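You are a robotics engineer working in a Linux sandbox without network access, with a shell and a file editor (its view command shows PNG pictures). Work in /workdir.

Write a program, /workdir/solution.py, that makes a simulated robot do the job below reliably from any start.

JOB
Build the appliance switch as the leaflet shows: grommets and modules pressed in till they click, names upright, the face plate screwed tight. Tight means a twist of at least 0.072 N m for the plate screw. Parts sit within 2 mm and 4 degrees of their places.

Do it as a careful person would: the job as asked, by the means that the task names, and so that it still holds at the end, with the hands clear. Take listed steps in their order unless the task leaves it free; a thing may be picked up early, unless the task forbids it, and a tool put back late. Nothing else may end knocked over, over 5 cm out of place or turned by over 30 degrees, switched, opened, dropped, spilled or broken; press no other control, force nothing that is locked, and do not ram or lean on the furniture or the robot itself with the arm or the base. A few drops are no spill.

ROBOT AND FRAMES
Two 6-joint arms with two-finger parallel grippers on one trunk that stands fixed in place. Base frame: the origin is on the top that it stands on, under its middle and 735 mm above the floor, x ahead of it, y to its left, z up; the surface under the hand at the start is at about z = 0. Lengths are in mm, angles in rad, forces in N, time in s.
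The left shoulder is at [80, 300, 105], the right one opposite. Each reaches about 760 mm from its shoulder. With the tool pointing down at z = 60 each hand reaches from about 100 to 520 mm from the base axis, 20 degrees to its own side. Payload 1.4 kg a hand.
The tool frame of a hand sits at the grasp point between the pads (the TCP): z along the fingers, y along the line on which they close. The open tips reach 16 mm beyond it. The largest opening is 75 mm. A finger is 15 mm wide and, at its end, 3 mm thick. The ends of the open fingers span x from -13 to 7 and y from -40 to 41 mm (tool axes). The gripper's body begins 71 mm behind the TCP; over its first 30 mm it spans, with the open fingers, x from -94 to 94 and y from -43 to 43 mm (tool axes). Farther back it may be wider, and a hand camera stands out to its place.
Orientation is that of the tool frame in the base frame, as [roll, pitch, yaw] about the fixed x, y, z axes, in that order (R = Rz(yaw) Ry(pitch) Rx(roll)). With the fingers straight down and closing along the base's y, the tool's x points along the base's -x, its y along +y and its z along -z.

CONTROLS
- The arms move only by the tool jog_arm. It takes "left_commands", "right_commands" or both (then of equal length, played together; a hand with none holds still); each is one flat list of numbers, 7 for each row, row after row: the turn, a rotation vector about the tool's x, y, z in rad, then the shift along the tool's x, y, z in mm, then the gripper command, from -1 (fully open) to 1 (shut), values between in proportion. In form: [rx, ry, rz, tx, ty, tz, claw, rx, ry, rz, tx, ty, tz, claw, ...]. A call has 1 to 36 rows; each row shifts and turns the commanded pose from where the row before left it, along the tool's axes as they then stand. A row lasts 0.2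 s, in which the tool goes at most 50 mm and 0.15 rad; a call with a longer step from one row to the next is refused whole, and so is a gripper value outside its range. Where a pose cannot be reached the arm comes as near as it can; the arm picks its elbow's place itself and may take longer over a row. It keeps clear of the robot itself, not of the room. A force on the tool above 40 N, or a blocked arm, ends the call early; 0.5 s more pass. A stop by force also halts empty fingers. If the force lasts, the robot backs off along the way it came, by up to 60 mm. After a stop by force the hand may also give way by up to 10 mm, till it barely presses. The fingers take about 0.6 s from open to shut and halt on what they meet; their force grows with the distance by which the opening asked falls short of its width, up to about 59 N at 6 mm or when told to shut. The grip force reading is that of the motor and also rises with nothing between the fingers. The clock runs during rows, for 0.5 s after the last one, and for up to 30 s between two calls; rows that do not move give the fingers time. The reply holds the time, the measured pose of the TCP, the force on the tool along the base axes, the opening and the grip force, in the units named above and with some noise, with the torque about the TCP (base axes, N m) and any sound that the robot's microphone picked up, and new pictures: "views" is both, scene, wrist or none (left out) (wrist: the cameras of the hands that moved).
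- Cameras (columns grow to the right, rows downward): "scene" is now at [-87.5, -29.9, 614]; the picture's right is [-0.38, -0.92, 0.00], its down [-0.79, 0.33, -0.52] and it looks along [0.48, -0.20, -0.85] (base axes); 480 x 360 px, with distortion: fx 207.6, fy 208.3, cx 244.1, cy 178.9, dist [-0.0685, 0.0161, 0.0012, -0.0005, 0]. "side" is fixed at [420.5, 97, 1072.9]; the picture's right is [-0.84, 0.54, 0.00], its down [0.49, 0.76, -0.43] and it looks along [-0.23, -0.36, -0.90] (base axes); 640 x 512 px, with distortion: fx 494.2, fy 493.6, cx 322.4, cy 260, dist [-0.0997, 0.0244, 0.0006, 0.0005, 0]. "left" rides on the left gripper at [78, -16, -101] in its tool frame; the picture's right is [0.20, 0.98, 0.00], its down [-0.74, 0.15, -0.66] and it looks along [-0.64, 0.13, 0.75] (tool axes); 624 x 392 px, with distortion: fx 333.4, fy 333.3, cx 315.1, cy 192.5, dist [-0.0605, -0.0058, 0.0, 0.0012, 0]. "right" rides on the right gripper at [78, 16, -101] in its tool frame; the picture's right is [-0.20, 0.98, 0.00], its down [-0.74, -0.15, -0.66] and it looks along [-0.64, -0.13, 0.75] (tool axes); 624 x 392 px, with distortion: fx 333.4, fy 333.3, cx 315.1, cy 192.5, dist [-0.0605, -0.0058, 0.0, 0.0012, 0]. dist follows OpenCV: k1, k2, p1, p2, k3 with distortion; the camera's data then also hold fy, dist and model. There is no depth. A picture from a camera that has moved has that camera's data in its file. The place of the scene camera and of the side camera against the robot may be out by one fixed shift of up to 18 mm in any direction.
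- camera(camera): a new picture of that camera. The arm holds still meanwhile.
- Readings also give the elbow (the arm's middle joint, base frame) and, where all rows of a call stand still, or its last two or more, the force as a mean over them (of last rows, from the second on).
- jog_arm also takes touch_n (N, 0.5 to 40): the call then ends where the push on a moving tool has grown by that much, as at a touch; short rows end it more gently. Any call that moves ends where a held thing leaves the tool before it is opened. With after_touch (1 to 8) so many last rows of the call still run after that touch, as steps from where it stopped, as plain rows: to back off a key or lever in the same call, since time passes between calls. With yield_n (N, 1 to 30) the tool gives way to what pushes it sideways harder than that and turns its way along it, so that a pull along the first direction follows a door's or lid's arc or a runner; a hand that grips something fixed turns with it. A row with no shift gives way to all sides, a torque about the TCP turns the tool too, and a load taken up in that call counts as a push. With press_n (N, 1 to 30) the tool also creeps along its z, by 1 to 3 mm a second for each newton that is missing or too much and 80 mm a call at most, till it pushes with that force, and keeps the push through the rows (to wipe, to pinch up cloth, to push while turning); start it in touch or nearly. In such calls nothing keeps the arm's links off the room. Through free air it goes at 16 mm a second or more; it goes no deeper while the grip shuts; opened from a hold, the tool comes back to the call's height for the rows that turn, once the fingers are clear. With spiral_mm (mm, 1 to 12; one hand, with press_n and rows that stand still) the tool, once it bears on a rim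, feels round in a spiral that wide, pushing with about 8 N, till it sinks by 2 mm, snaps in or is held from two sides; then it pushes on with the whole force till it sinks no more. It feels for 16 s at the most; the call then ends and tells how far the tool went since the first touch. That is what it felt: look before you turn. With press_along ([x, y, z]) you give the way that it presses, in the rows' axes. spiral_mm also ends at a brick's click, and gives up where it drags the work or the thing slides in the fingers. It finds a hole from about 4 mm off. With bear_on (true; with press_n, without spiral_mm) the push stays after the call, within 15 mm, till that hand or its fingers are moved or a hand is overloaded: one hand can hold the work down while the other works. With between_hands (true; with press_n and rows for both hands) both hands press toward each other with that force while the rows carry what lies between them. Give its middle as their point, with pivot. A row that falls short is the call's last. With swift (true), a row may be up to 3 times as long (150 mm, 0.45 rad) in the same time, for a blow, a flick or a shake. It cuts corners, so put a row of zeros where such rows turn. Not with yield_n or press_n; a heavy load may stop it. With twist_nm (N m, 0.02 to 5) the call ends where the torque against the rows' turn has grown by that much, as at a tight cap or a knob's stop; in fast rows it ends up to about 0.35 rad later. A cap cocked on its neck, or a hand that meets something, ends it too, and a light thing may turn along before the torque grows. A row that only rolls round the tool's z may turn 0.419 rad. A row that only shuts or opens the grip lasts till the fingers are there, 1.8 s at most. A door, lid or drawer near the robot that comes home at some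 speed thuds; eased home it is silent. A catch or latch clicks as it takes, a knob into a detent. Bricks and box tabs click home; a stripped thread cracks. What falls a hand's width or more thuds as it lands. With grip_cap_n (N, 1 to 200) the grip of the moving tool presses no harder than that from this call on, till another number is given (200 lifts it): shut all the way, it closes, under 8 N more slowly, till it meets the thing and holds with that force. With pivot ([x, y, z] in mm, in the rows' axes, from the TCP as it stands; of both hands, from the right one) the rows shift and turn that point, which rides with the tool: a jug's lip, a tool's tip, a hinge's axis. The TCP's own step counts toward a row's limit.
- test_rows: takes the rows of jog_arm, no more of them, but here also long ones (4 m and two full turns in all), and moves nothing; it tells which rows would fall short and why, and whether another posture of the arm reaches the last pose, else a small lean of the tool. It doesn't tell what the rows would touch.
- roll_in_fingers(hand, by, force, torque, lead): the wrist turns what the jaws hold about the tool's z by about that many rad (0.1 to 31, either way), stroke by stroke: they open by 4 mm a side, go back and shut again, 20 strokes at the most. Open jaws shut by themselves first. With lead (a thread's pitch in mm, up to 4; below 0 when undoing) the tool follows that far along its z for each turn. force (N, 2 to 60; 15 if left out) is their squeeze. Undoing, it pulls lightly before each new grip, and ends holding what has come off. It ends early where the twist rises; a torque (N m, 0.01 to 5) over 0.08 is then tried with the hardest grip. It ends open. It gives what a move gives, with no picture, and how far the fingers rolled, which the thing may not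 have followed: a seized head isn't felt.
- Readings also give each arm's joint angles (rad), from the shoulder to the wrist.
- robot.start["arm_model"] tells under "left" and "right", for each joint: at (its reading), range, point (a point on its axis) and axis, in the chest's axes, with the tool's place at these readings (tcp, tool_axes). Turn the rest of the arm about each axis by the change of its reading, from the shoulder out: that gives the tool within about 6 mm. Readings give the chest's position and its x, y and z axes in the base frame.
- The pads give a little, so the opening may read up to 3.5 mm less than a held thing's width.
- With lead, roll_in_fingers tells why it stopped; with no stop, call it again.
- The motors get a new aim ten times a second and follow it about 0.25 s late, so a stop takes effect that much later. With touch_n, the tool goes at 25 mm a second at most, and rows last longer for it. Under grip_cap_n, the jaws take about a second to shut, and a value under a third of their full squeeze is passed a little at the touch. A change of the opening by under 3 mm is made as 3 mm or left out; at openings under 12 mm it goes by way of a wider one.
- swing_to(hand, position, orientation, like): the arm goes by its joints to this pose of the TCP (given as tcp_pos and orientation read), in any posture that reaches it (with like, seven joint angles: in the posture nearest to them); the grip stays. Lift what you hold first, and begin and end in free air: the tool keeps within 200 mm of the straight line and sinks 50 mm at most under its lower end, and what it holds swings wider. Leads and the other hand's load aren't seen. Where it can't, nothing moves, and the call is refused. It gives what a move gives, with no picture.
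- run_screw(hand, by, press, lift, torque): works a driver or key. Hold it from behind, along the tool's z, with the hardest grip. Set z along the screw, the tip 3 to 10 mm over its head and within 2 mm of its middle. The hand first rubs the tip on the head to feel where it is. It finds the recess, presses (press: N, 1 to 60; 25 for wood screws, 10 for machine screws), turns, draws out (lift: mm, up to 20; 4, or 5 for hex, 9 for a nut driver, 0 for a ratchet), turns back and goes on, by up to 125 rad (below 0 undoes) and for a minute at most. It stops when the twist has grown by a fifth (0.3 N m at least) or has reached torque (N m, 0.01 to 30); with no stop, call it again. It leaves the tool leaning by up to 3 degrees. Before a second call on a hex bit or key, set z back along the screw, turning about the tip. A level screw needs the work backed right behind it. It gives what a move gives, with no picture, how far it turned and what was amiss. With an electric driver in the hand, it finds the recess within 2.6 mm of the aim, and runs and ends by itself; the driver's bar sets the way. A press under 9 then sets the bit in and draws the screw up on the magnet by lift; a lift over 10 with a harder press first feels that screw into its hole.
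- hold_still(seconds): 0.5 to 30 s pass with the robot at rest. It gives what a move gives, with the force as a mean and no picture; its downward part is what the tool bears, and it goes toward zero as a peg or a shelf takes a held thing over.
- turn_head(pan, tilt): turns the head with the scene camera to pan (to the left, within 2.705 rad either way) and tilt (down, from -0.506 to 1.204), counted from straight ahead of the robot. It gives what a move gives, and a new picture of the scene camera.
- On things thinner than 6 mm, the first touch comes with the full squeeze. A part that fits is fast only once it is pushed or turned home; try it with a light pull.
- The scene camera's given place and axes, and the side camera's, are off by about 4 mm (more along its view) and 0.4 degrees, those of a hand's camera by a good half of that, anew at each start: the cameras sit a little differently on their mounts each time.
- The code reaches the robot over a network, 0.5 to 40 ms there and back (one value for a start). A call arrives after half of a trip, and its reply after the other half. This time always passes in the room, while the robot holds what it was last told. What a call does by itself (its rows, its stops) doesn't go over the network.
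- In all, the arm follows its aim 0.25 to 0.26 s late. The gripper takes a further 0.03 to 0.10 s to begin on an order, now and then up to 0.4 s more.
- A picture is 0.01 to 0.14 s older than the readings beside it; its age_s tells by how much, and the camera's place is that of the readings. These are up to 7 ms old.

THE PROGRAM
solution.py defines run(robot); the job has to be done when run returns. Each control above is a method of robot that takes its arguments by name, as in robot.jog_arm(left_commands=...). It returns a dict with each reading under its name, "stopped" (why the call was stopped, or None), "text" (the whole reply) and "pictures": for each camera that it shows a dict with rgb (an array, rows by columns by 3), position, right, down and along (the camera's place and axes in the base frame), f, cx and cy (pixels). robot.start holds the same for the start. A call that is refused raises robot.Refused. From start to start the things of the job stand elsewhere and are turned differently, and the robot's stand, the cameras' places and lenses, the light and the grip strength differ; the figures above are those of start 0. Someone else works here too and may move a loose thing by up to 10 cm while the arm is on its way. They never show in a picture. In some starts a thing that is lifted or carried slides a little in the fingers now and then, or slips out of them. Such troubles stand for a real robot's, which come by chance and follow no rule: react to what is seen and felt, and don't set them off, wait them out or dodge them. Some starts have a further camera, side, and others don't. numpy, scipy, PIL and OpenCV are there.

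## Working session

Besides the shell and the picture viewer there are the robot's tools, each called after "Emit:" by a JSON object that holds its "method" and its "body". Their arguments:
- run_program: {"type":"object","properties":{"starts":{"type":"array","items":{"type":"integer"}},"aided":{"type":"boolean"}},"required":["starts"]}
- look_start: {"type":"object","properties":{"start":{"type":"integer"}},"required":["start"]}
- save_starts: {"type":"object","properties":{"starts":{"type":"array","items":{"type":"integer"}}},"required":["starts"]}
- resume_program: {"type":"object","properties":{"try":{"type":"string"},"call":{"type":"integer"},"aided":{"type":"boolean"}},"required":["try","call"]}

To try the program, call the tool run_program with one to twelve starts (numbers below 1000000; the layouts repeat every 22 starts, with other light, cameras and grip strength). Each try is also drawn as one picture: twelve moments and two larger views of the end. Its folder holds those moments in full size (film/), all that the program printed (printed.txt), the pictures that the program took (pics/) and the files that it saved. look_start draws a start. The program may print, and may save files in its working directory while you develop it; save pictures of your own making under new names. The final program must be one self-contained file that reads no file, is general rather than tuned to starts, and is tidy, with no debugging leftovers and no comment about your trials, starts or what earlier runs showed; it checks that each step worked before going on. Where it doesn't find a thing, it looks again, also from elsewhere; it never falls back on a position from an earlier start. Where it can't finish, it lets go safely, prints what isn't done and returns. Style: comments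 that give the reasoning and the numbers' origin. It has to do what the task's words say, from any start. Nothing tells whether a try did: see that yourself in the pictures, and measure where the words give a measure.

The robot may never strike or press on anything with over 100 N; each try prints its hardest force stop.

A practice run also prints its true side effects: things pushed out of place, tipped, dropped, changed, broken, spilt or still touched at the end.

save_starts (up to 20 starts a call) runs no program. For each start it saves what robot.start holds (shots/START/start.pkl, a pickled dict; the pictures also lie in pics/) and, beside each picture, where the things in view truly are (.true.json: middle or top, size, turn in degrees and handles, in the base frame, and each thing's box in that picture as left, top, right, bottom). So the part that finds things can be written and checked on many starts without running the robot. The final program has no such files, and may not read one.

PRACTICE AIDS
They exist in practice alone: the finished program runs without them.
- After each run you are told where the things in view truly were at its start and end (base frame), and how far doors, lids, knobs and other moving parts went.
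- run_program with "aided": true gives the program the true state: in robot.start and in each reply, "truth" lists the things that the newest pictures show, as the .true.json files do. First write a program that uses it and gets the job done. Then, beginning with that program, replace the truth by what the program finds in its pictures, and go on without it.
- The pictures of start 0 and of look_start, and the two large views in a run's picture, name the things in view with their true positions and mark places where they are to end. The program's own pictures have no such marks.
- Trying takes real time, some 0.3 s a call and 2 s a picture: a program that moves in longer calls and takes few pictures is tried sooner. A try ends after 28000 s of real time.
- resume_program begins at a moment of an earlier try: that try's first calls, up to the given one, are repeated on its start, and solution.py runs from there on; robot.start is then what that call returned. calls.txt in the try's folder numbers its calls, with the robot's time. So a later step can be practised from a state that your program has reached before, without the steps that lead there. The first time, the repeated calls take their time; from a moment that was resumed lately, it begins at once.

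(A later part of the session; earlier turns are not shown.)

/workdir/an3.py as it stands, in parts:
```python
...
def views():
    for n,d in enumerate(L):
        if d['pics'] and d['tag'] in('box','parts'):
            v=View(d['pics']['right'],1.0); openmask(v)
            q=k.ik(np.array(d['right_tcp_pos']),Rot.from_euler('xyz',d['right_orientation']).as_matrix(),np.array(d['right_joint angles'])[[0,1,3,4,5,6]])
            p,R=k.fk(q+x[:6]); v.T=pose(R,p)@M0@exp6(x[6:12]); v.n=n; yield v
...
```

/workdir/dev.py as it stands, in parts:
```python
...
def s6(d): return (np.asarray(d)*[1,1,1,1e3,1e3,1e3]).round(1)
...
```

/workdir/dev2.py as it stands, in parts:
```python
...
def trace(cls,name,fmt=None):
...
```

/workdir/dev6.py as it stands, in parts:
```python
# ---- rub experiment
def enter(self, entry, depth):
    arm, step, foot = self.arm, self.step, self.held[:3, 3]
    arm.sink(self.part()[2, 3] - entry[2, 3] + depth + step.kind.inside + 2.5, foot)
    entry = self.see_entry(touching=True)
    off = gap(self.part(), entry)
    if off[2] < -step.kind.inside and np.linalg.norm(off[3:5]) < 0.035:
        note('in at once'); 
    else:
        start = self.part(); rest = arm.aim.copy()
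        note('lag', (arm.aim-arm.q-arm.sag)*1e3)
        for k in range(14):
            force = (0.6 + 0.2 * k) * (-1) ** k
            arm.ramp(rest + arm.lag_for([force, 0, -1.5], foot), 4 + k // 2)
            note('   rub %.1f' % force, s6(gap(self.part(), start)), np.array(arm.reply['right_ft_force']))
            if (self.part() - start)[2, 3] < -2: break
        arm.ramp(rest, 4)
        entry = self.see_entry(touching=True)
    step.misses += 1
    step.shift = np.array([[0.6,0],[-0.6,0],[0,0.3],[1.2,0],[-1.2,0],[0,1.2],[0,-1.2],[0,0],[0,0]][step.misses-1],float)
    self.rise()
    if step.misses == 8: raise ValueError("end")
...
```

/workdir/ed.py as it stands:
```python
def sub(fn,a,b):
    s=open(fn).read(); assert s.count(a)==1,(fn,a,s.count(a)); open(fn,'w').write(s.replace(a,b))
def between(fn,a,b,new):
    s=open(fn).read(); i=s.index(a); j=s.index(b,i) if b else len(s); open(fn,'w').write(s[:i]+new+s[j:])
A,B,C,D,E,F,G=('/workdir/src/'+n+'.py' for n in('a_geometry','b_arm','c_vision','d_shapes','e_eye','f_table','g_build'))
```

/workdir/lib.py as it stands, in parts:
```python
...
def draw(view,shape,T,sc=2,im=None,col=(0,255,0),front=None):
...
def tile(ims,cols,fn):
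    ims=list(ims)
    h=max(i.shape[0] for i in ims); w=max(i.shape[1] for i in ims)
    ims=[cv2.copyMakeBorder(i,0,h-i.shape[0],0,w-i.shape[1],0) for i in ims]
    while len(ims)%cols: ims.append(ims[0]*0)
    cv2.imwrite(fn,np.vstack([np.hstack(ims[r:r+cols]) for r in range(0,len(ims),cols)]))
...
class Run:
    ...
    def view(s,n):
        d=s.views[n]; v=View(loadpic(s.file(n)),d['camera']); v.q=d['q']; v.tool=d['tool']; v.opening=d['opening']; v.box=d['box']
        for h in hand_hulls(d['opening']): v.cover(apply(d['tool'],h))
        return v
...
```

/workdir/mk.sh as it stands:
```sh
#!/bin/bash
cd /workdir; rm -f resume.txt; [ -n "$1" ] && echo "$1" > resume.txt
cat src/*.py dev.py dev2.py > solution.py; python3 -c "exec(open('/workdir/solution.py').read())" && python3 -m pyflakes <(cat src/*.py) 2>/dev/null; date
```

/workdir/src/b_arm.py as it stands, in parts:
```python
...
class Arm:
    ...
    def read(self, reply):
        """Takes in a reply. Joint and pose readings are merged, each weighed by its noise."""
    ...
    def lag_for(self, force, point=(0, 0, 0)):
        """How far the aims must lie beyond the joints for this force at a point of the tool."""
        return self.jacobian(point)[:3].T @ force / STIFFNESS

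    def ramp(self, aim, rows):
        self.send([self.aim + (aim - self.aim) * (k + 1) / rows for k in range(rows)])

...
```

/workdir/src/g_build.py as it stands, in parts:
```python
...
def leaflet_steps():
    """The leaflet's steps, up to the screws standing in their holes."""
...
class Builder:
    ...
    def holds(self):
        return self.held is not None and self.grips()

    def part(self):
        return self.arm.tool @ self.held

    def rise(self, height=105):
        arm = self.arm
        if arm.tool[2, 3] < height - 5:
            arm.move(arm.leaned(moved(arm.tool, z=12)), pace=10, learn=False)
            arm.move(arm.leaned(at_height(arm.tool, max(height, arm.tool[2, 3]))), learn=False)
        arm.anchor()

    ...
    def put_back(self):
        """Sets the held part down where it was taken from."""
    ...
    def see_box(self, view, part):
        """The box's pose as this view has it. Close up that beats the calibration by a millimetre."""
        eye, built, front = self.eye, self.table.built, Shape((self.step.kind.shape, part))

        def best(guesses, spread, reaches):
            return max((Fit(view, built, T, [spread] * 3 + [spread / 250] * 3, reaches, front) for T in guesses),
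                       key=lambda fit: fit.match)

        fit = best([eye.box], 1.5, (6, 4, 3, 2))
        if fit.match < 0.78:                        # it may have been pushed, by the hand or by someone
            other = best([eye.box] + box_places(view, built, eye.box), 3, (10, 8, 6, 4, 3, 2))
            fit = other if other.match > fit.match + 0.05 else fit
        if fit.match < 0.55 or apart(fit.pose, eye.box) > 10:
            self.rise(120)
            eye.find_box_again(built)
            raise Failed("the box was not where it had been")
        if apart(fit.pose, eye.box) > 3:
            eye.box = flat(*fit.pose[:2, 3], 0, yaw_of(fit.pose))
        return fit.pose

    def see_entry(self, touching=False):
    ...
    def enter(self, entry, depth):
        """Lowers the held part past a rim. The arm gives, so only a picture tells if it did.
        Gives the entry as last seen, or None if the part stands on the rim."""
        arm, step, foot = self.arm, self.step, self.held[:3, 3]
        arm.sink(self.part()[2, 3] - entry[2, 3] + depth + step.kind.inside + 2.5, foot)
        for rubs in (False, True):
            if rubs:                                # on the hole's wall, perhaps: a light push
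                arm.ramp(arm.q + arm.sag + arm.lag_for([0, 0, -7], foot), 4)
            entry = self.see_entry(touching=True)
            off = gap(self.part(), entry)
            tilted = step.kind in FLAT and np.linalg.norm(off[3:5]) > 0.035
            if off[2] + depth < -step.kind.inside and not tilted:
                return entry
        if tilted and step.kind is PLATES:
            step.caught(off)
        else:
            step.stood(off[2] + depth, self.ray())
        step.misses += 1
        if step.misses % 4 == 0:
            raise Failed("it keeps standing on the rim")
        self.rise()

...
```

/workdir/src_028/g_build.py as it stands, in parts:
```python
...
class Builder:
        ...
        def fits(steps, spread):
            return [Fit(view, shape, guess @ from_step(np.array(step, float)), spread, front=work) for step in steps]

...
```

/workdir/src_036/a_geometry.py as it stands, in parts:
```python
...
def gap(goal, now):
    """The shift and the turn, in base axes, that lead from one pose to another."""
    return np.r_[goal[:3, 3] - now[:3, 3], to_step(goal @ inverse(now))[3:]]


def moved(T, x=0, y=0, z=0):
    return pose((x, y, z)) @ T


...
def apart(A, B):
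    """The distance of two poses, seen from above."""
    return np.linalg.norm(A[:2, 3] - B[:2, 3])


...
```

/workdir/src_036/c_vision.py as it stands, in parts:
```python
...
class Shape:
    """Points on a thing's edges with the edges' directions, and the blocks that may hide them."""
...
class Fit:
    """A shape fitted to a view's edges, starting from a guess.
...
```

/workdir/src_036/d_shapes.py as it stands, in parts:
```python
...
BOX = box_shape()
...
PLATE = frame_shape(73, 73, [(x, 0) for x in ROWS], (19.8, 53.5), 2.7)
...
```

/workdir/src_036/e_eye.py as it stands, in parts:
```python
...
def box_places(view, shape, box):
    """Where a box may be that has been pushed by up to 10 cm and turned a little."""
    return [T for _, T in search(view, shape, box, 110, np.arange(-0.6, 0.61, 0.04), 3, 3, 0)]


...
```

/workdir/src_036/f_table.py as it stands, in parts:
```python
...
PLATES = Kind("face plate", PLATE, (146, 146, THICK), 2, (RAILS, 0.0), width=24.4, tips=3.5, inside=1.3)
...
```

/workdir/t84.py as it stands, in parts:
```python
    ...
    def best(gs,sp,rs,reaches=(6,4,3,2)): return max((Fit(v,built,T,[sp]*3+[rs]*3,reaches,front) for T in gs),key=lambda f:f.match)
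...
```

Emit:
{"method": "resume_program", "body": {"try": "039_start97", "call": 466, "aided": true}}

```text
start 97: the program ran to its end; ended at 998 s after 159 calls; force stops 0; side effects: gs plate is still touched; picture: runs/040_start97/film.png
truly, at the start (base frame, mm): grid yoke middle [187.0, -91.0, 22.0], turned -85.0 degrees; grid yoke middle [265.0, -85.0, 22.0], turned -85.0 degrees; face plate middle [392.0, -75.0, 22.0], turned -85.0 degrees; cable grommet middle [398.0, -441.0, 8.0], turned -86.0 degrees; cable grommet middle [385.0, -495.0, 8.0], turned -86.0 degrees; oven switch module middle [328.0, -517.0, 17.0], turned -104.0 degrees; hob switch module middle [182.0, -582.0, 17.0], turned -113.0 degrees; hood switch module middle [306.0, -639.0, 17.0], turned -106.0 degrees; boiling tap switch module middle [141.0, -389.0, 17.0], turned -84.0 degrees; fridge switch module middle [225.0, -637.0, 17.0], turned -122.0 degrees; freezer switch module middle [295.0, -584.0, 17.0], turned -61.0 degrees; dishwasher switch module middle [176.0, -463.0, 17.0], turned -112.0 degrees; wine cooler switch module middle [278.0, -462.0, 17.0], turned -85.0 degrees; leg socket middle [356.0, 243.0, 28.0], turned -90.0 degrees; levelling foot middle [465.0, 243.0, 21.0], turned -90.0 degrees; socket block middle [310.0, 243.0, 9.0], turned -90.0 degrees
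truly, at the end (base frame, mm): grid yoke middle [323.0, -295.0, 52.0], turned -90.0 degrees; grid yoke middle [387.0, -295.0, 52.0], turned -90.0 degrees; face plate middle [359.0, -295.0, 87.0], turned -90.0 degrees; cable grommet middle [367.0, -267.0, 23.0], turned -145.0 degrees; cable grommet middle [367.0, -323.0, 23.0], turned 35.0 degrees; oven switch module middle [387.0, -254.0, 56.0], turned -91.0 degrees; hob switch module middle [387.0, -281.0, 56.0], turned -90.0 degrees; hood switch module middle [387.0, -308.0, 56.0], turned -91.0 degrees; boiling tap switch module middle [387.0, -335.0, 56.0], turned -90.0 degrees; fridge switch module middle [323.0, -254.0, 56.0], turned -90.0 degrees; freezer switch module middle [323.0, -281.0, 56.0], turned -90.0 degrees; dishwasher switch module middle [322.0, -308.0, 56.0], turned -90.0 degrees; wine cooler switch module middle [323.0, -335.0, 56.0], turned -90.0 degrees; switch back box middle [355.0, -295.0, 31.0], turned -90.0 degrees; leg socket middle [356.0, 243.0, 28.0], turned -90.0 degrees; levelling foot middle [465.0, 243.0, 21.0], turned -90.0 degrees
truly, parts that move: way bar (green end pushed in: it drives in; red: o slides from -5 (shut) to 5 (open) mm: 5 at the start, 5 to 5 on the way, 5 at the end; electric cross screwdriver shaft turns from 0 (shut) to 360 (open) degrees: 0 at the start, 0 to 0 on the way, 0 at the end
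Traceback (most recent call last):
  File "solution.py", line 1864, in run
    try: _run(Rec(robot))
         ~~~~^^^^^^^^^^^^
  File "solution.py", line 1820, in run
    jobs[0][1]()
    ~~~~~~~~~~^^
  File "solution.py", line 1340, in fit_part
    self.persist(step, advance)
    ~~~~~~~~~~~~^^^^^^^^^^^^^^^
  File "solution.py", line 1933, in persist
    pickle.dump(STATES,open('states.pkl','wb')); note('==',title,'call',s.arm.robot.n+RESUME.get('call',0)); _persist(s,step,adv,*a,**k)
                                                                                                             ~~~~~~~~^^^^^^^^^^^^^^^^^^^
  File "solution.py", line 1312, in persist
    if advance():
       ~~~~~~~^^
  File "solution.py", line 1331, in advance
    self.insert()
    ~~~~~~~~~~~^^
  File "solution.py", line 1875, in g
    try: r=f(s,*a,**k)
           ~^^^^^^^^^^
  File "solution.py", line 1689, in insert
    entry = self.enter(entry, depth)
  File "solution.py", line 1969, in enter
    if step.misses == 8: raise ValueError("end")
                         ^^^^^^^^^^^^^^^^^^^^^^^
ValueError: end
```

```bash
cd /workdir; grep -v "  held \|insert done\|see_box\|confirm" runs/040_start97/notes.txt | cut -c1-130
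```

```text
[0 v-1 0s] == face plate call 466
[0 v-1 0s]   plan_grasp [393. -66.  20.] yaw 95 z [ 0. -0. -1.] aside 0 open 38 room 23.5
[3 v0 728s]   plan_grasp [394. -66.  21.] yaw 95 z [ 0. -0. -1.] aside 0 open 38 room 24.8
[9 v2 732s]   shut_on 23.60 54.00 held [-0.8 -0.  18.6] off -0.07
[12 v3 734s]   find_held 0.89 n1 [  0.3   0.3   0.2 -11.9   6.2   0.1] 23.60
[12 v3 734s]   pick done
[21 v6 755s]   line_up [  1.4   0.6   8.2   6.  -22.    5.1] shift [0. 0.]
[23 v7 758s]   see_entry [ 0.1 -0.1 -1.7  0.9 12.2  2.5]
[23 v7 758s] in at once
[30 v9 770s]   line_up [  1.2   0.5   7.3  -2.1 -14.7   5. ] shift [0.6 0. ]
[32 v10 774s]   see_entry [ 0.2 -0.2  0.4 -2.7 10.6  2.9]
[32 v10 774s] lag [-0.91 20.11  1.13 -2.37 -0.42 -0.9 ]
[33 v10 777s]    rub 0.6 [ 0.2  0.2 -0.8  0.4  2.3  0. ] [-2.2 -0.1  0.4]
[34 v10 778s]    rub -0.8 [-1.   0.4 -2.8  0.8 11.4 -1.1] [1.5 0.3 1.3]
[36 v11 779s]   see_entry [-0.1 -0.2 -2.3  8.2 20.7  4. ]
[46 v13 799s]   line_up [  0.6   0.4   8.    6.6 -19.5   0.9] shift [-0.6  0. ]
[48 v14 803s]   see_entry [ 0.3 -0.3  0.6 -2.7  5.8 -0.4]
[48 v14 803s] lag [ 0.55 20.64  3.   -0.18  0.2  -1.29]
[49 v14 806s]    rub 0.6 [ 0.5 -0.  -2.9 -1.8  7.9 -0.1] [-2.1 -0.9  0.3]
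[51 v15 807s]   see_entry [ 0.3 -0.3 -2.6 -7.1 13.9  1.1]
[61 v18 826s]   line_up [  1.    0.7   8.1   5.3 -17.2   1.4] shift [0.  0.3]
[63 v19 829s]   see_entry [ 0.3 -0.1  0.6  4.7 10.5 -0.2]
[63 v19 829s] lag [-0.22 22.03  2.19 -0.37  0.21  1.01]
[64 v19 832s]    rub 0.6 [ 0.3 -0.  -3.2 -0.9  8.7 -0.7] [-1.6  0.2  1.1]
[66 v20 834s]   see_entry [ 0.1 -0.2 -2.4  1.7 16.8  0.4]
[75 v23 850s]   line_up [  1.8  -0.    8.2   0.7 -18.1  -4.1] shift [1.2 0. ]
[77 v24 854s]   see_entry [ 0.5 -0.5  0.5 -4.5 12.3 -4.7]
[77 v24 854s] lag [-1.94 21.94  1.37 -3.71  0.97 -1.98]
[78 v24 857s]    rub 0.6 [ 0.5 -0.3 -0.3 -0.2  2.3  0.1] [-2.  -0.8  2.1]
[79 v24 858s]    rub -0.8 [-0.8  0.5 -0.4  0.   8.5  1.2] [ 2.  -0.3  2.1]
[80 v24 859s]    rub 1.0 [ 0.4 -0.4 -0.7 -0.9  5.7 -0.1] [-3.3 -0.1  0.5]
[81 v24 861s]    rub -1.2 [-1.7  0.3 -0.8 -0.8 13.2  0.6] [-1.3 -0.7  0.9]
[82 v24 863s]    rub 1.4 [ 0.4 -0.3 -0.8 -0.9  5.7  0.6] [0.7 0.2 3.1]
[83 v24 864s]    rub -1.6 [-2.1 -0.1 -0.7 -0.8 15.2 -0.4] [1.  0.1 1.4]
[84 v24 866s]    rub 1.8 [ 0.6  0.2 -0.8 -2.3  6.4  2.7] [-0.7 -0.4  1.6]
[85 v24 868s]    rub -2.0 [-2.1 -0.1 -1.  -1.2 16.2 -0.4] [1.6 0.  3.4]
[86 v24 870s]    rub 2.2 [ 0.7 -0.9 -1.  -2.6  6.7  1.2] [-3.  -0.4  1. ]
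[87 v24 872s]    rub -2.4 [-2.1 -0.6 -1.1 -1.3 17.  -0.1] [2.7 0.5 2.6]
[88 v24 875s]    rub 2.6 [ 0.9 -0.4 -1.2 -1.1  5.7  3.9] [-1.6 -0.2  1.2]
[89 v24 877s]    rub -2.8 [-2.5  0.1 -1.2 -1.  18.   0.5] [2.  0.5 2.9]
[90 v24 880s]    rub 3.0 [ 0.7 -0.5 -1.4 -1.3  8.1  3.2] [-4.2  0.5  1.5]
[91 v24 882s]    rub -3.2 [-2.9 -0.2 -3.1 -2.  22.6 -0.5] [-1.7 -1.   0.5]
[93 v25 883s]   see_entry [-0.1 -0.8 -2.4 -3.5 29.  -2.2]
[100 v27 896s]   line_up [ -0.5   0.    8.5  -4.8 -15.5   4. ] shift [-1.2  0. ]
[102 v28 899s]   see_entry [ -1.1  -0.8   1.3 -11.8   9.8   1.8]
[102 v28 899s] lag [-0.24 22.98  3.15 -1.49 -1.03 -1.16]
[103 v28 902s]    rub 0.6 [ 0.4  0.6 -0.1 -0.   1.6  1.4] [-4.9 -1.6  0.5]
[104 v28 904s]    rub -0.8 [-1.  -0.3 -0.3 -1.3  7.9 -0.2] [-4.4 -1.3  1.5]
[105 v28 905s]    rub 1.0 [ 0.7  0.5 -0.3 -0.   1.   1.2] [-5.4 -0.6  0.8]
[106 v28 907s]    rub -1.2 [-1.2  0.6 -0.4  0.6  8.6  1.3] [-0.2 -0.1  3.1]
[107 v28 908s]    rub 1.4 [ 1.3  0.6 -0.1 -0.  -0.4  1.4] [-0.6  0.5  2.4]
[108 v28 910s]    rub -1.6 [-1.   1.  -0.4  0.1  8.1  0.8] [ 1.8 -0.1  3.2]
[109 v28 912s]    rub 1.8 [ 2.7  0.8 -0.9 -0.3 -6.3  1.9] [-0.4 -0.5  1.3]
[110 v28 914s]    rub -2.0 [-0.4  0.6 -3.5 -0.6 13.5  0.9] [ 1.1 -0.3  2. ]
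[112 v29 915s]   see_entry [  0.2  -0.4  -2.3 -13.1   8.7   3.7]
[119 v31 926s]   line_up [  1.3   1.2   7.5   1.2 -27.6   5.2] shift [0.  1.2]
[121 v32 927s]   see_entry [ 0.2  0.5 -1.7 -5.4  6.   1.2]
[121 v32 927s] in at once
[139 v36 964s]   line_up [  1.   -1.1   8.4  -1.1 -29.4  -0.9] shift [ 0.  -1.2]
[141 v37 966s]   see_entry [-0.1 -1.6  1.3 -3.8  4.5 -0.6]
[141 v37 966s] lag [-2.26 24.82  2.27 -2.69  0.16  1.4 ]
[142 v37 969s]    rub 0.6 [ 0.3 -0.7 -0.1  1.4  2.  -3.7] [-0.8  0.   4.3]
[143 v37 971s]    rub -0.8 [-0.9 -0.6 -0.2  0.1  8.3 -2.4] [-0.8 -0.7  2.5]
[144 v37 972s]    rub 1.0 [ 0.3 -0.7 -0.4 -1.1  5.4 -2.3] [-2.4 -0.3  2.8]
[145 v37 974s]    rub -1.2 [-1.7 -0.1 -0.3 -0.8 13.8 -2.6] [-3.6  0.1  1.5]
[146 v37 975s]    rub 1.4 [ 0.6 -0.1 -0.1 -1.3  4.3 -2.3] [-3.3  0.3  2.9]
[147 v37 977s]    rub -1.6 [-1.8 -0.2 -0.3  0.  13.8 -1. ] [-1.3  0.   3.9]
[148 v37 979s]    rub 1.8 [ 0.8 -0.7 -0.2 -2.   4.4 -2.1] [-3.  -1.2  4.9]
[149 v37 981s]    rub -2.0 [-1.9 -0.9 -0.4 -0.8 14.1 -4.9] [-2.9 -0.2  2.4]
[150 v37 983s]    rub 2.2 [ 0.7 -0.4 -0.1 -2.3  4.4 -1.2] [-3.9 -0.9  3.9]
[151 v37 985s]    rub -2.4 [-2.   0.1 -0.1 -2.8 13.8 -0.2] [ 2.2 -1.1  4.4]
[152 v37 987s]    rub 2.6 [ 1.9  0.3 -0.7 -2.4  2.7  5.4] [-2.1  0.3  4.1]
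[153 v37 990s]    rub -2.8 [-2.  -0.1 -1.5 -1.6 18.5 -3.3] [-0.6  0.2  1.7]
[154 v37 992s]    rub 3.0 [ 2.1  0.1 -2.  -2.   4.8 -0.2] [-2.3  0.1  3.8]
[156 v38 994s]   see_entry [ 0.7 -0.8 -0.9 27.9 -1.6 -1.3]
[159 v38 998s] Traceback (most recent call last):
  File "solution.py", line 1864, in run
    try: _run(Rec(robot))
         ~~~~^^^^^^^^^^^^
  File "solution.py", line 1820, in run
    jobs[0][1]()
    ~~~~~~~~~~^^
  File "solution.py", line 1340, in fit_part
    self.persist(step, advance)
    ~~~~~~~~~~~~^^^^^^^^^^^^^^^
  File "solution.py", line 1933, in persist
    pickle.dump(STATES,open('states.pkl','wb')); note('==',title,'call',s.arm.robot.n+RESUME.get('call',0)); _persist(s,step,adv,*
                                                                                                             ~~~~~~~~^^^^^^^^^^^^^
  File "solution.py", line 1312, in persist
    if advance():
       ~~~~~~~^^
  File "solution.py", line 1331, in advance
    self.insert()
    ~~~~~~~~~~~^^
  File "solution.py", line 1875, in g
    try: r=f(s,*a,**k)
           ~^^^^^^^^^^
  File "solution.py", line 1689, in insert
    entry = self.enter(entry, depth)
  File "solution.py", line 1969, in enter
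    if step.misses == 8: raise ValueError("end")
                         ^^^^^^^^^^^^^^^^^^^^^^^
ValueError: end
```

```bash
cd /workdir; cp -r src src_039; python3 - <<'E'
from ed import *
sub(G,'''        if fit.match < 0.78:                        # it may have been pushed, by the hand or by someone
            other = best([eye.box] + box_places(view, built, eye.box), 3, (10, 8, 6, 4, 3, 2))
            fit = other if other.match > fit.match + 0.05 else fit
        if fit.match < 0.55 or apart(fit.pose, eye.box) > 10:
            self.rise(120)
''','''        if fit.match < 0.78:
            # Neighbouring edges may have been mixed up, or the box pushed, by the hand or by someone.
            near = [moved(eye.box, x, y) for x, y in itertools.product((-2, 0, 2), repeat=2)]
            far = [eye.box] + box_places(view, built, eye.box)
            other = max(best(near, 1.5, (4, 3, 2, 2)), best(far, 3, (10, 8, 6, 4, 3, 2)), key=lambda fit: fit.match)
            fit = other if other.match > fit.match + 0.05 else fit
        if fit.match < 0.55 or apart(fit.pose, eye.box) > 10:
            self.rise(120)
            if self.holds() and self.step.kind is PLATES:   # it would hide the box
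                self.put_back()
''')
sub(G,'''    def enter(self, entry, depth):
''','''    def rub(self, entry):
        """Slides the plate to and fro across the rows, ever harder, until it drops over them.
        Modules sit a little askew, which leaves it less play than a picture can tell."""
        arm, rest = self.arm, self.arm.aim
        for k in range(16):
            push = (0.6 + 0.2 * k) * (-1) ** k * self.eye.box[:3, 0] + [0, 0, -1.5]     # N
            arm.ramp(rest + arm.lag_for(push, self.held[:3, 3]), 4 + k // 2)
            if self.part()[2, 3] < entry[2, 3] - 2:
                break
        arm.ramp(rest, 4)

    def enter(self, entry, depth):
''')
sub(G,'''        for rubs in (False, True):
            if rubs:                                # on the hole's wall, perhaps: a light push
''','''        for again in (False, True):
            if again and step.kind is PLATES:
                self.rub(entry)
            elif again:                             # it may only rub on the hole's wall: a light push
''')
E
cat > t85.py <<'E'
import glob,re,sys,collections
C=collections.defaultdict(list)
for pat in sys.argv[1:]:
  for d in sorted(glob.glob(pat)):
    t=open(d+'/notes.txt').read()
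    for m in re.finditer(r'== (.*?) call \d+(.*?)(?=== |$)',t,re.S):
        k=m.group(1).split()[-1] if 'tighten' not in m.group(1) else 'tighten'
        C[k].append(len(re.findall('on the rim',m.group(2))))
for k,v in C.items(): print(k,len(v),sorted(collections.Counter(v).items()))
E
python3 t85.py 'runs/037*' 'runs/039*'; cat >> dev2.py <<'E'
trace(Builder,'rub',lambda s,r,e:(s6(gap(s.part(),e)),))
E
./mk.sh "039_start100|face plate|face plate"
```

```text
grommet 48 [(0, 44), (1, 4)]
yoke 48 [(0, 47), (1, 1)]
module 192 [(0, 190), (1, 1), (3, 1)]
plate 24 [(0, 14), (1, 3), (3, 1), (4, 2), (6, 1), (11, 1), (12, 1), (21, 1)]
screw 48 [(0, 37), (1, 4), (2, 4), (3, 1), (5, 2)]
tighten 48 [(0, 48)]
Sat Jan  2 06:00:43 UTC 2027
```

Emit:
{"method": "resume_program", "body": {"try": "039_start100", "call": 530, "aided": true}}

```text
start 100: the program ran to its end; ended at 954 s after 79 calls; force stops 0; side effects: none; picture: runs/041_start100/film.png
truly, at the start (base frame, mm): grid yoke middle [228.0, -92.0, 22.0], turned -89.0 degrees; grid yoke middle [306.0, -90.0, 22.0], turned -89.0 degrees; face plate middle [433.0, -87.0, 22.0], turned -89.0 degrees; cable grommet middle [398.0, -465.0, 8.0], turned -94.0 degrees; cable grommet middle [395.0, -511.0, 8.0], turned -94.0 degrees; oven switch module middle [198.0, -372.0, 17.0], turned -93.0 degrees; hob switch module middle [127.0, -530.0, 17.0], turned -81.0 degrees; hood switch module middle [354.0, -639.0, 17.0], turned -70.0 degrees; boiling tap switch module middle [182.0, -450.0, 17.0], turned -62.0 degrees; fridge switch module middle [216.0, -604.0, 17.0], turned -51.0 degrees; freezer switch module middle [337.0, -512.0, 17.0], turned -79.0 degrees; dishwasher switch module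 middle [292.0, -562.0, 17.0], turned -75.0 degrees; wine cooler switch module middle [311.0, -443.0, 17.0], turned -88.0 degrees; leg socket middle [356.0, 243.0, 28.0], turned -90.0 degrees; levelling foot middle [465.0, 243.0, 21.0], turned -90.0 degrees; socket block middle [310.0, 243.0, 9.0], turned -90.0 degrees
truly, at the end (base frame, mm): grid yoke middle [323.0, -295.0, 52.0], turned -90.0 degrees; grid yoke middle [387.0, -295.0, 52.0], turned -90.0 degrees; face plate middle [355.0, -295.0, 64.0], turned -90.0 degrees; cable grommet middle [367.0, -267.0, 23.0], turned -154.0 degrees; cable grommet middle [367.0, -323.0, 23.0], turned 113.0 degrees; oven switch module middle [387.0, -254.0, 56.0], turned -90.0 degrees; hob switch module middle [387.0, -281.0, 56.0], turned -91.0 degrees; hood switch module middle [387.0, -308.0, 56.0], turned -90.0 degrees; boiling tap switch module middle [387.0, -335.0, 56.0], turned -91.0 degrees; fridge switch module middle [323.0, -254.0, 56.0], turned -91.0 degrees; freezer switch module middle [323.0, -281.0, 56.0], turned -91.0 degrees; dishwasher switch module middle [323.0, -308.0, 56.0], turned -91.0 degrees; wine cooler switch module middle [323.0, -335.0, 56.0], turned -90.0 degrees; leg socket middle [356.0, 243.0, 28.0], turned -90.0 degrees; levelling foot middle [465.0, 243.0, 21.0], turned -90.0 degrees; socket block middle [310.0, 243.0, 9.0], turned -90.0 degrees
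truly, parts that move: electric cross screwdriver shaft turns from 0 (shut) to 360 (open) degrees: -0 at the start, -0 to -0 on the way, -0 at the end
face plate: the box was not where it had been
The switch is built.
```

```bash
cd /workdir; grep -v "  held \|insert done\|confirm" runs/041_start100/notes.txt | cut -c1-150; ./mk.sh "037_start93|face plate|face plate"
```

```text
[0 v-1 0s] == face plate call 530
[0 v-1 0s]   plan_grasp [425. -85.  20.] yaw 91 z [ 0. -0. -1.] aside 0 open 38 room 23.1
[3 v0 822s]   plan_grasp [426. -85.  21.] yaw 91 z [ 0. -0. -1.] aside 0 open 38 room 24.7
[8 v2 826s]   shut_on 23.50 57.70 held [-1.  -0.  17.6] off 0.76
[11 v3 828s]   find_held 0.93 n1 [  0.   -0.   -0.1 -15.6   3.6   1.3] 23.50
[11 v3 828s]   pick done
[13 v4 833s]   see_box [0.54, 0.71, 0.58, 0.6, 0.6, 0.42, 0.6, 0.56] [ 0.6 -2.2  1.5  2.5 -0.5 -5.7]
[27 v5 862s]   put_back done
[29 v6 868s]   find_box_again [ 344.  -292.7    0.     0.     0.    -9.7]
[29 v6 868s]   !! see_box the box was not where it had been [0.63, 0.72, 0.64, 0.45, 0.86, 0.86, 0.48, 0.54]
[34 v8 878s]   plan_grasp [426. -82.  20.] yaw 91 z [ 0. -0. -1.] aside 0 open 38 room 23.3
[36 v9 881s]   plan_grasp [426. -82.  21.] yaw 91 z [ 0. -0. -1.] aside 0 open 38 room 24.3
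[52 v12 895s]   shut_on 23.50 57.80 held [-1.2 -0.  17.7] off 0.69
[55 v13 897s]   find_held 0.91 n1 [ -0.    0.3  -0.1 -14.8   2.9   1.5] 23.50
[55 v13 897s]   pick done
[57 v14 901s]   see_box [0.54, 0.67, 0.72, 0.6, 0.68, 0.52, 0.52, 0.19] [ 1.7  0.4  0.4  7.  -0.  -3.5]
[61 v15 913s]   see_box [0.51, 0.67, 0.72, 0.59, 0.7, 0.66, 0.62, 0.52] [ 1.9  0.7  0.6  9.   0.2 -0.5]
[63 v16 919s]   see_box [0.59, 0.67, 0.73, 0.75, 0.71, 0.69, 0.62, 0.63] [1.8 1.2 0.5 7.1 0.8 1.4]
[67 v17 931s]   see_box [0.57, 0.65, 0.73, 0.73, 0.71, 0.67, 0.62, 0.62] [1.8 1.  0.5 8.1 0.1 1. ]
[67 v17 931s]   line_up [  1.4   0.1   8.    3.9 -37.9   4.8] shift [0. 0.]
[69 v18 935s]   see_box [0.8] [ 0.8  1.2  0.  10.7  1.1 -0.5]
[69 v18 935s]   see_entry [ 0.2 -0.2 -1.9 -6.6  5.9  1.6]
[75 v19 941s]   see_box [0.68, 0.69, 0.75, 0.75, 0.77, 0.72, 0.52, 0.68] [1.8 1.3 0.3 8.4 0.6 0.5]
[75 v19 941s]   sits True 0.95/0.5 [ -0.1  -0.5   0.6  -7.9 -10.2   0.3]
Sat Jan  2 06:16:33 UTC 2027
```

Emit:
{"method": "resume_program", "body": {"try": "037_start93", "call": 462, "aided": true}}

```text
start 93: the program ran to its end; ended at 739 s after 30 calls; force stops 0; side effects: none; picture: runs/042_start93/film.png
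truly, at the start (base frame, mm): grid yoke middle [165.0, -57.0, 22.0], turned -98.0 degrees; grid yoke middle [242.0, -69.0, 22.0], turned -98.0 degrees; face plate middle [368.0, -87.0, 22.0], turned -98.0 degrees; cable grommet middle [353.0, -442.0, 8.0], turned -98.0 degrees; cable grommet middle [398.0, -478.0, 8.0], turned -100.0 degrees; oven switch module middle [339.0, -499.0, 17.0], turned -96.0 degrees; hob switch module middle [142.0, -494.0, 17.0], turned -90.0 degrees; hood switch module middle [360.0, -675.0, 17.0], turned -99.0 degrees; boiling tap switch module middle [169.0, -426.0, 17.0], turned -109.0 degrees; fridge switch module middle [302.0, -640.0, 17.0], turned -98.0 degrees; freezer switch module middle [317.0, -578.0, 17.0], turned -75.0 degrees; dishwasher switch module middle [252.0, -548.0, 17.0], turned -69.0 degrees; wine cooler switch module middle [293.0, -448.0, 17.0], turned -78.0 degrees; leg socket middle [356.0, 243.0, 28.0], turned -90.0 degrees; levelling foot middle [465.0, 243.0, 21.0], turned -90.0 degrees; socket block middle [310.0, 243.0, 9.0], turned -90.0 degrees
truly, at the end (base frame, mm): grid yoke middle [323.0, -295.0, 52.0], turned -90.0 degrees; grid yoke middle [387.0, -295.0, 52.0], turned -90.0 degrees; face plate middle [355.0, -295.0, 64.0], turned -90.0 degrees; cable grommet middle [367.0, -267.0, 23.0], turned -159.0 degrees; cable grommet middle [367.0, -323.0, 23.0], turned 19.0 degrees; oven switch module middle [387.0, -254.0, 56.0], turned -90.0 degrees; hob switch module middle [387.0, -281.0, 56.0], turned -90.0 degrees; hood switch module middle [387.0, -308.0, 56.0], turned -90.0 degrees; boiling tap switch module middle [387.0, -335.0, 56.0], turned -90.0 degrees; fridge switch module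 middle [323.0, -254.0, 56.0], turned -91.0 degrees; freezer switch module middle [323.0, -281.0, 56.0], turned -90.0 degrees; dishwasher switch module middle [323.0, -308.0, 56.0], turned -91.0 degrees; wine cooler switch module middle [323.0, -335.0, 56.0], turned -90.0 degrees; plate screw middle [446.0, -495.0, 21.0], turned -101.0 degrees; leg socket middle [356.0, 243.0, 28.0], turned -90.0 degrees; levelling foot middle [465.0, 243.0, 21.0], turned -90.0 degrees
The switch is built.
```

```bash
cd /workdir; grep -v "  held \|insert done\|confirm" runs/042_start93/notes.txt | cut -c1-150
```

```text
[0 v-1 0s] == face plate call 462
[0 v-1 0s]   plan_grasp [367. -92.  19.] yaw 81 z [ 0. -0. -1.] aside 0 open 38 room 22.7
[3 v0 690s]   plan_grasp [368. -91.  19.] yaw 81 z [ 0. -0. -1.] aside 0 open 38 room 22.6
[9 v2 695s]   shut_on 23.60 51.10 held [ 0.5  0.  19.2] off 0.47
[12 v3 697s]   find_held 0.92 n1 [ 0.1 -0.   0.1 -9.1 -2.5  0.7] 23.60
[12 v3 697s]   pick done
[14 v4 701s]   see_box [0.6, 0.61, 0.59, 0.51, 0.7, 0.28, 0.33, 0.5] [ 0.5 -1.   1.6 -4.6 -0.3 -5.7]
[18 v5 713s]   see_box [0.62, 0.56, 0.57, 0.47, 0.7, 0.64, 0.37, 0.61] [ 0.4  0.1  1.4  4.  -2.4 -5.1]
[18 v5 713s]   line_up [  0.9  -0.2   7.1  -2.6 -21.4  -2.6] shift [0. 0.]
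[20 v6 717s]   see_box [0.75, 0.58, 0.64, 0.63, 0.74, 0.63, 0.24, 0.24] [ 0.   0.4  1.7  5.3 -3.5 -4.9]
[20 v6 717s]   see_entry [  0.1  -0.3  -2.7 -10.   15.4  -0. ]
[26 v7 725s]   see_box [0.75, 0.65, 0.71, 0.7, 0.74, 0.59, 0.55, 0.67] [-0.2  0.5  1.2 -0.5  3.2 -2.9]
[26 v7 725s]   sits True 0.87/0.5 [-0.1 -0.4 -0.1 -1.8 -5.1 -0.3]
```

```bash
cd /workdir; cat > t86.py <<'E'
from t13 import *
r=Run(sys.argv[1]); ims=[]
steps=leaflet_steps(); built=BOX
for s in steps[:12]: built=Shape((built,np.eye(4)),(s.kind.shape,s.seat))
for n in map(int,sys.argv[2:]):
    v=r.view(n); d=r.views[n]
    front=Shape((PLATE,d['part'])) if 'part' in d else None
    fs=[Fit(v,built,T,[3]*3+[3/250]*3,(10,8,6,4,3,2),front) for T in [d['box']]+box_places(v,built,d['box'])]
    for f in fs:
        print(n,round(f.match,2),round(f.shown,2),s6(gap(f.pose,d['box'])))
        ims.append(draw(v,built,f.pose,1.2,front=front))
tile(ims,2,'v/a.png')
E
python3 t86.py 041_start100 5; grep -n "calibrate" runs/039_start100/notes.txt | cut -c1-250
```

```text
5 0.63 0.27 [ 1.  -1.6  1.4  3.1 -8.4 -7.7]
5 0.72 0.25 [  0.9 -27.8   0.2   6.6  -0.1  -7.3]
5 0.64 0.26 [ 2.3  0.9 -1.3 18.4  2.5 -9.1]
5 0.45 0.3 [  1.7  20.2   3.  -10.4 -12.8  -2.8]
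1:[19 v7 37s]   calibrate off [-0.   -6.88 20.06 23.32 11.79 90.31] box [ 345.7 -292.3    0.     0.     0.    -4.5] mount [-1.8 -0.3  2.1  1.6 -1.6  2.3] 9
```

View /workdir/v/a.png

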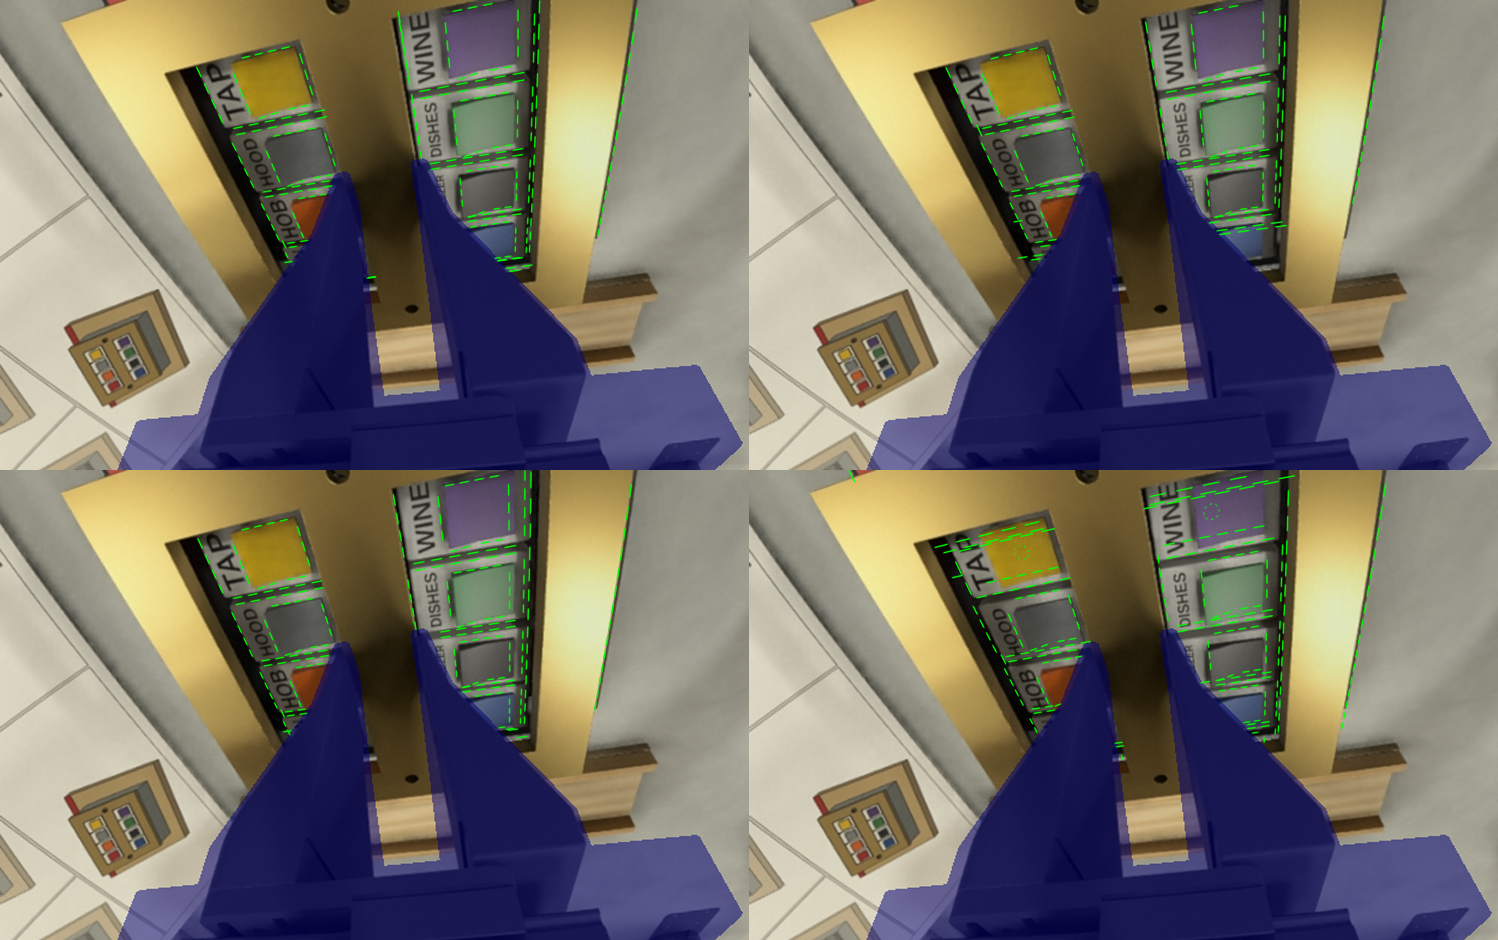

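```bash
cd /workdir; python3 - <<'E'
from ed import *
between(G,'''        def best(guesses, spread, reaches):''','''        if fit.match < 0.55 or apart''','''        def fits(guesses, spread, reaches):
            return [Fit(view, built, T, [spread] * 3 + [spread / 250] * 3, reaches, front) for T in guesses]

        found = fits([eye.box], 1.5, (6, 4, 3, 2))
        if found[0].match < 0.78:
            # Neighbouring edges may have been mixed up, or the box pushed, by the hand or by someone.
            found += fits([moved(eye.box, x, y) for x in (-2, 0, 2) for y in (-2, 0, 2)], 1.5, (4, 3, 2, 2))
            found += fits([eye.box] + box_places(view, built, eye.box), 3, (10, 8, 6, 4, 3, 2))
        # Another place has to fit clearly better, and a far one much better: the rows repeat themselves.
        fit = max(found, key=lambda fit: fit.match + 0.05 * (fit is found[0]) - 0.1 * (apart(fit.pose, eye.box) > 10))
''')
E
sed -n '/def see_box/,/def see_entry/p' src/g_build.py; awk '/== tighten right/,0' runs/039_start97/notes.txt | cut -c1-150 | head -50;  awk '/== tighten right/,0' runs/039_start106/notes.txt | cut -c1-150 | head -12; grep -B8 -A3 "!!" runs/039_start105/notes.txt | cut -c1-170 | head -60
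```

```text
    def see_box(self, view, part):
        """The box's pose as this view has it. Close up that beats the calibration by a millimetre."""
        eye, built, front = self.eye, self.table.built, Shape((self.step.kind.shape, part))

        def fits(guesses, spread, reaches):
            return [Fit(view, built, T, [spread] * 3 + [spread / 250] * 3, reaches, front) for T in guesses]

        found = fits([eye.box], 1.5, (6, 4, 3, 2))
        if found[0].match < 0.78:
            # Neighbouring edges may have been mixed up, or the box pushed, by the hand or by someone.
            found += fits([moved(eye.box, x, y) for x in (-2, 0, 2) for y in (-2, 0, 2)], 1.5, (4, 3, 2, 2))
            found += fits([eye.box] + box_places(view, built, eye.box), 3, (10, 8, 6, 4, 3, 2))
        # Another place has to fit clearly better, and a far one much better: the rows repeat themselves.
        fit = max(found, key=lambda fit: fit.match + 0.05 * (fit is found[0]) - 0.1 * (apart(fit.pose, eye.box) > 10))
        if fit.match < 0.55 or apart(fit.pose, eye.box) > 10:
            self.rise(120)
            if self.holds() and self.step.kind is PLATES:   # it would hide the box
                self.put_back()
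            eye.find_box_again(built)
            raise Failed("the box was not where it had been")
        if apart(fit.pose, eye.box) > 3:
            eye.box = flat(*fit.pose[:2, 3], 0, yaw_of(fit.pose))
        return fit.pose

    def see_entry(self, touching=False):
[982 v235 1844s] == tighten right screw call 982
[984 v236 1847s]   see_box [0.59, 0.76, 0.79, 0.49, 0.35] [ -5.4  -0.    0.3  -2.2   0.4 -27.3]
[984 v236 1847s]   !! tighten the hand has been pushed off the screw
[987 v237 1851s]   see_box [0.77, 0.77, 0.77, 0.35, 0.4] [ 0.1  0.   0.3 -2.3  0.6  1. ]
[992 v237 1874s]   send stroke 7.40 54.20 lag 15 [ 354.8 -348.5   87.9]
[1000 v237 1898s]   send stroke 7.20 54.10 lag 8 [ 354.8 -348.9   87.8]
[1011 v237 1924s]   send stroke 7.60 54.30 lag 12 [ 354.6 -348.1   88.9]
[1018 v237 1949s]   send stroke 7.20 54.10 lag 7 [ 354.9 -349.2   87.2]
[1026 v237 1975s]   send stroke 7.20 54.70 lag 14 [ 354.5 -348.3   87.3]
[1036 v237 2004s]   send stroke 7.60 54.30 lag 10 [ 354.4 -348.4   87.3]
[1043 v237 2030s]   send stroke 7.20 54.40 lag 15 [ 354.5 -348.6   86.1]
[1050 v237 2056s]   send stroke 7.20 53.90 lag 10 [ 354.3 -348.4   85.9]
[1057 v237 2082s]   send stroke 7.40 54.00 lag 15 [ 354.5 -348.7   85.6]
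[1065 v237 2108s]   send stroke 7.60 54.60 lag 14 [ 354.2 -348.7   85.6]
[1075 v237 2137s]   send stroke 7.20 54.50 lag 17 [ 353.9 -347.8   84.7]
[1086 v237 2166s]   send stroke 7.40 54.00 lag 15 [ 354.4 -349.2   85.7]
[1094 v237 2190s]   send stroke 7.60 53.90 lag 12 [ 354.  -348.5   84.9]
[1101 v237 2215s]   send stroke 7.20 54.30 lag 15 [ 353.8 -348.2   83.9]
[1112 v237 2240s]   !! send stopped in row 23 (right hand): the torque grew by the amount asked; the commanded pose is now the measured one
[1122 v237 2258s]   !! send stopped in row 8 (right hand): the torque grew by the amount asked; the commanded pose is now the measured one
[1130 v237 2272s]   tighten done
[991 v181 1588s] == tighten right screw call 991
[993 v182 1589s]   see_box [0.71, 0.78, 0.76, 0.54, 0.52] [-3.3 -0.5  0.6 -4.8  1.7  6.4]
[1002 v182 1618s]   send stroke 7.30 54.10 lag 11 [ 374.4 -353.9   87.6]
[1009 v182 1644s]   send stroke 7.30 54.00 lag 15 [ 374.2 -354.4   87.5]
[1017 v182 1671s]   send stroke 7.60 54.30 lag 13 [ 374.1 -353.5   87. ]
[1024 v182 1697s]   send stroke 7.30 54.00 lag 10 [ 373.8 -353.5   86.8]
[1035 v182 1715s]   !! tighten the fingers shut to 0.0 mm, which is no screw's head
[1040 v183 1722s]   see_box [0.72, 0.72, 0.72, 0.56, 0.44] [-0.1 -0.3  0.7 -4.1  3.4 -7. ]
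[1045 v183 1746s]   send stroke 7.30 54.00 lag 6 [ 373.7 -353.5   86.6]
[1056 v183 1775s]   send stroke 7.30 53.80 lag 8 [ 373.9 -353.6   86.1]
[1064 v183 1800s]   send stroke 7.30 54.20 lag 10 [ 373.3 -353.2   85.9]
[1075 v183 1828s]   send stroke 7.30 54.10 lag 11 [ 373.6 -354.    86.6]
[247 v62 447s]   press [ 0.2  0.3  0.1 -3.3  0.4  0.3] snap F 15.10
[251 v62 450s]   insert done
[251 v62 450s]   sits True
[251 v62 450s] == hood module call 251
[251 v62 450s]   plan_grasp [ 393. -621.    3.] yaw -88 z [ 0. -0. -1.] aside 0 open 52 room 11.0
[253 v63 455s]   confirm module 1.00/1.0 [  1.3   1.5   1.6 -13.3   2.5   5.5] [0.47 0.48 0.49]
[253 v63 455s]   plan_grasp [ 394. -620.    4.] yaw -88 z [ 0. -0. -1.] aside 0 open 52 room 10.1
[255 v64 457s]   confirm module 1.00/1.0 [ -0.3   0.1   1.6 -13.8  -0.9  -1.4] [0.51 0.52 0.54]
[255 v64 457s]   !! pick a pose on the way is out of reach
[258 v64 460s]   plan_grasp [ 394. -619.    6.] yaw -88 z [ 0. -0. -1.] aside 0 open 52 room 11.3
[260 v65 464s]   confirm module 1.00/1.0 [ -0.1  -0.3  -0.6 -13.4  -0.9   1.4] [0.47 0.47 0.48]
[260 v65 464s]   plan_grasp [ 394. -620.    4.] yaw -88 z [ 0. -0. -1.] aside 0 open 52 room 10.8
--
[418 v101 707s]   press [-0.3 -0.5  0.3 -1.5 11.3  0.1] snap F 13.40
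[422 v101 711s]   insert done
[422 v101 711s]   sits True
[422 v101 711s] == dishes module call 422
[423 v101 711s]   plan_grasp [  74. -489.    3.] yaw -90 z [ 0. -0. -1.] aside 0 open 52 room 24.8
[425 v102 715s]   confirm module 1.00/1.0 [ -0.9   0.3   0.7 -14.3   6.5   0.1] [0.27 0.51 0.31]
[426 v102 715s]   plan_grasp [  73. -489.    3.] yaw -90 z [ 0. -0. -1.] aside 0 open 52 room 25.1
[428 v103 717s]   confirm module 0.96/1.0 [  0.2   0.    1.3 -18.3   5.2   0.8] [0.22 0.44 0.26]
[428 v103 717s]   !! pick from close by, the module has another colour
[431 v103 720s]   plan_grasp [ 176. -487.    1.] yaw -88 z [ 0. -0. -1.] aside 0 open 52 room 23.4
[433 v104 722s]   !! confirm the module is not where it was seen
[437 v104 725s]   plan_grasp [  73. -489.    4.] yaw -90 z [ 0. -0. -1.] aside 0 open 52 room 26.4
[439 v105 727s]   confirm module 0.98/1.0 [  0.1   0.2  -0.9 -14.8   4.9   0.7] [0.26 0.5  0.31]
[440 v105 727s]   plan_grasp [  74. -489.    3.] yaw -90 z [ 0. -0. -1.] aside 0 open 52 room 25.0
--
[760 v164 1374s]   send stroke 7.40 49.50 lag 14 [ 343.9 -240.4   86.7]
[771 v164 1403s]   send stroke 7.20 50.00 lag 14 [ 343.8 -239.8   86.1]
[782 v164 1432s]   send stroke 7.40 49.70 lag 17 [ 343.6 -239.3   86.7]
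[793 v164 1462s]   send stroke 7.40 50.00 lag 9 [ 343.9 -240.5   85.5]
[801 v164 1489s]   send stroke 7.20 50.20 lag 19 [ 343.6 -240.1   85.3]
[809 v164 1516s]   send stroke 7.40 50.00 lag 12 [ 343.5 -239.4   85. ]
[817 v164 1540s]   send stroke 7.40 50.20 lag 16 [ 343.9 -240.2   84.5]
[825 v164 1563s]   send stroke 7.20 49.60 lag 10 [ 343.6 -239.1   84.2]
[833 v164 1584s]   !! send stopped in row 18 (right hand): the torque grew by the amount asked; the commanded pose is now the measured one
[839 v164 1597s]   !! send stopped in row 9 (right hand): the torque grew by the amount asked; the commanded pose is now the measured one
[846 v164 1610s]   tighten done
[849 v164 1613s] == tighten right screw call 849
[851 v165 1615s]   see_box [0.86] [-1.6  0.   1.8  1.5  0.6  2.9]
--
[909 v165 1802s]   send stroke 7.40 50.20 lag 10 [ 344.1 -360.6   87. ]
[917 v165 1827s]   send stroke 7.20 49.80 lag 20 [ 344.  -360.6   86.6]
[924 v165 1854s]   send stroke 7.70 49.70 lag 15 [ 344.1 -360.3   85.1]
[933 v165 1881s]   send stroke 7.40 50.00 lag 17 [ 343.8 -359.7   86.4]
[941 v165 1908s]   send stroke 7.40 50.10 lag 11 [ 343.7 -360.2   85.5]
[949 v165 1935s]   send stroke 7.40 49.90 lag 13 [ 343.8 -360.    86.7]
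[958 v165 1964s]   send stroke 7.40 49.10 lag 18 [ 343.5 -360.1   85.6]
[965 v165 1989s]   send stroke 7.70 50.20 lag 15 [ 343.7 -360.    85.1]
[975 v165 2015s]   !! send stopped in row 25 (right hand): the torque grew by the amount asked; the commanded pose is now the measured one
[985 v165 2033s]   !! send stopped in row 6 (right hand): the torque grew by the amount asked; the commanded pose is now the measured one
[991 v165 2045s]   tighten done
```

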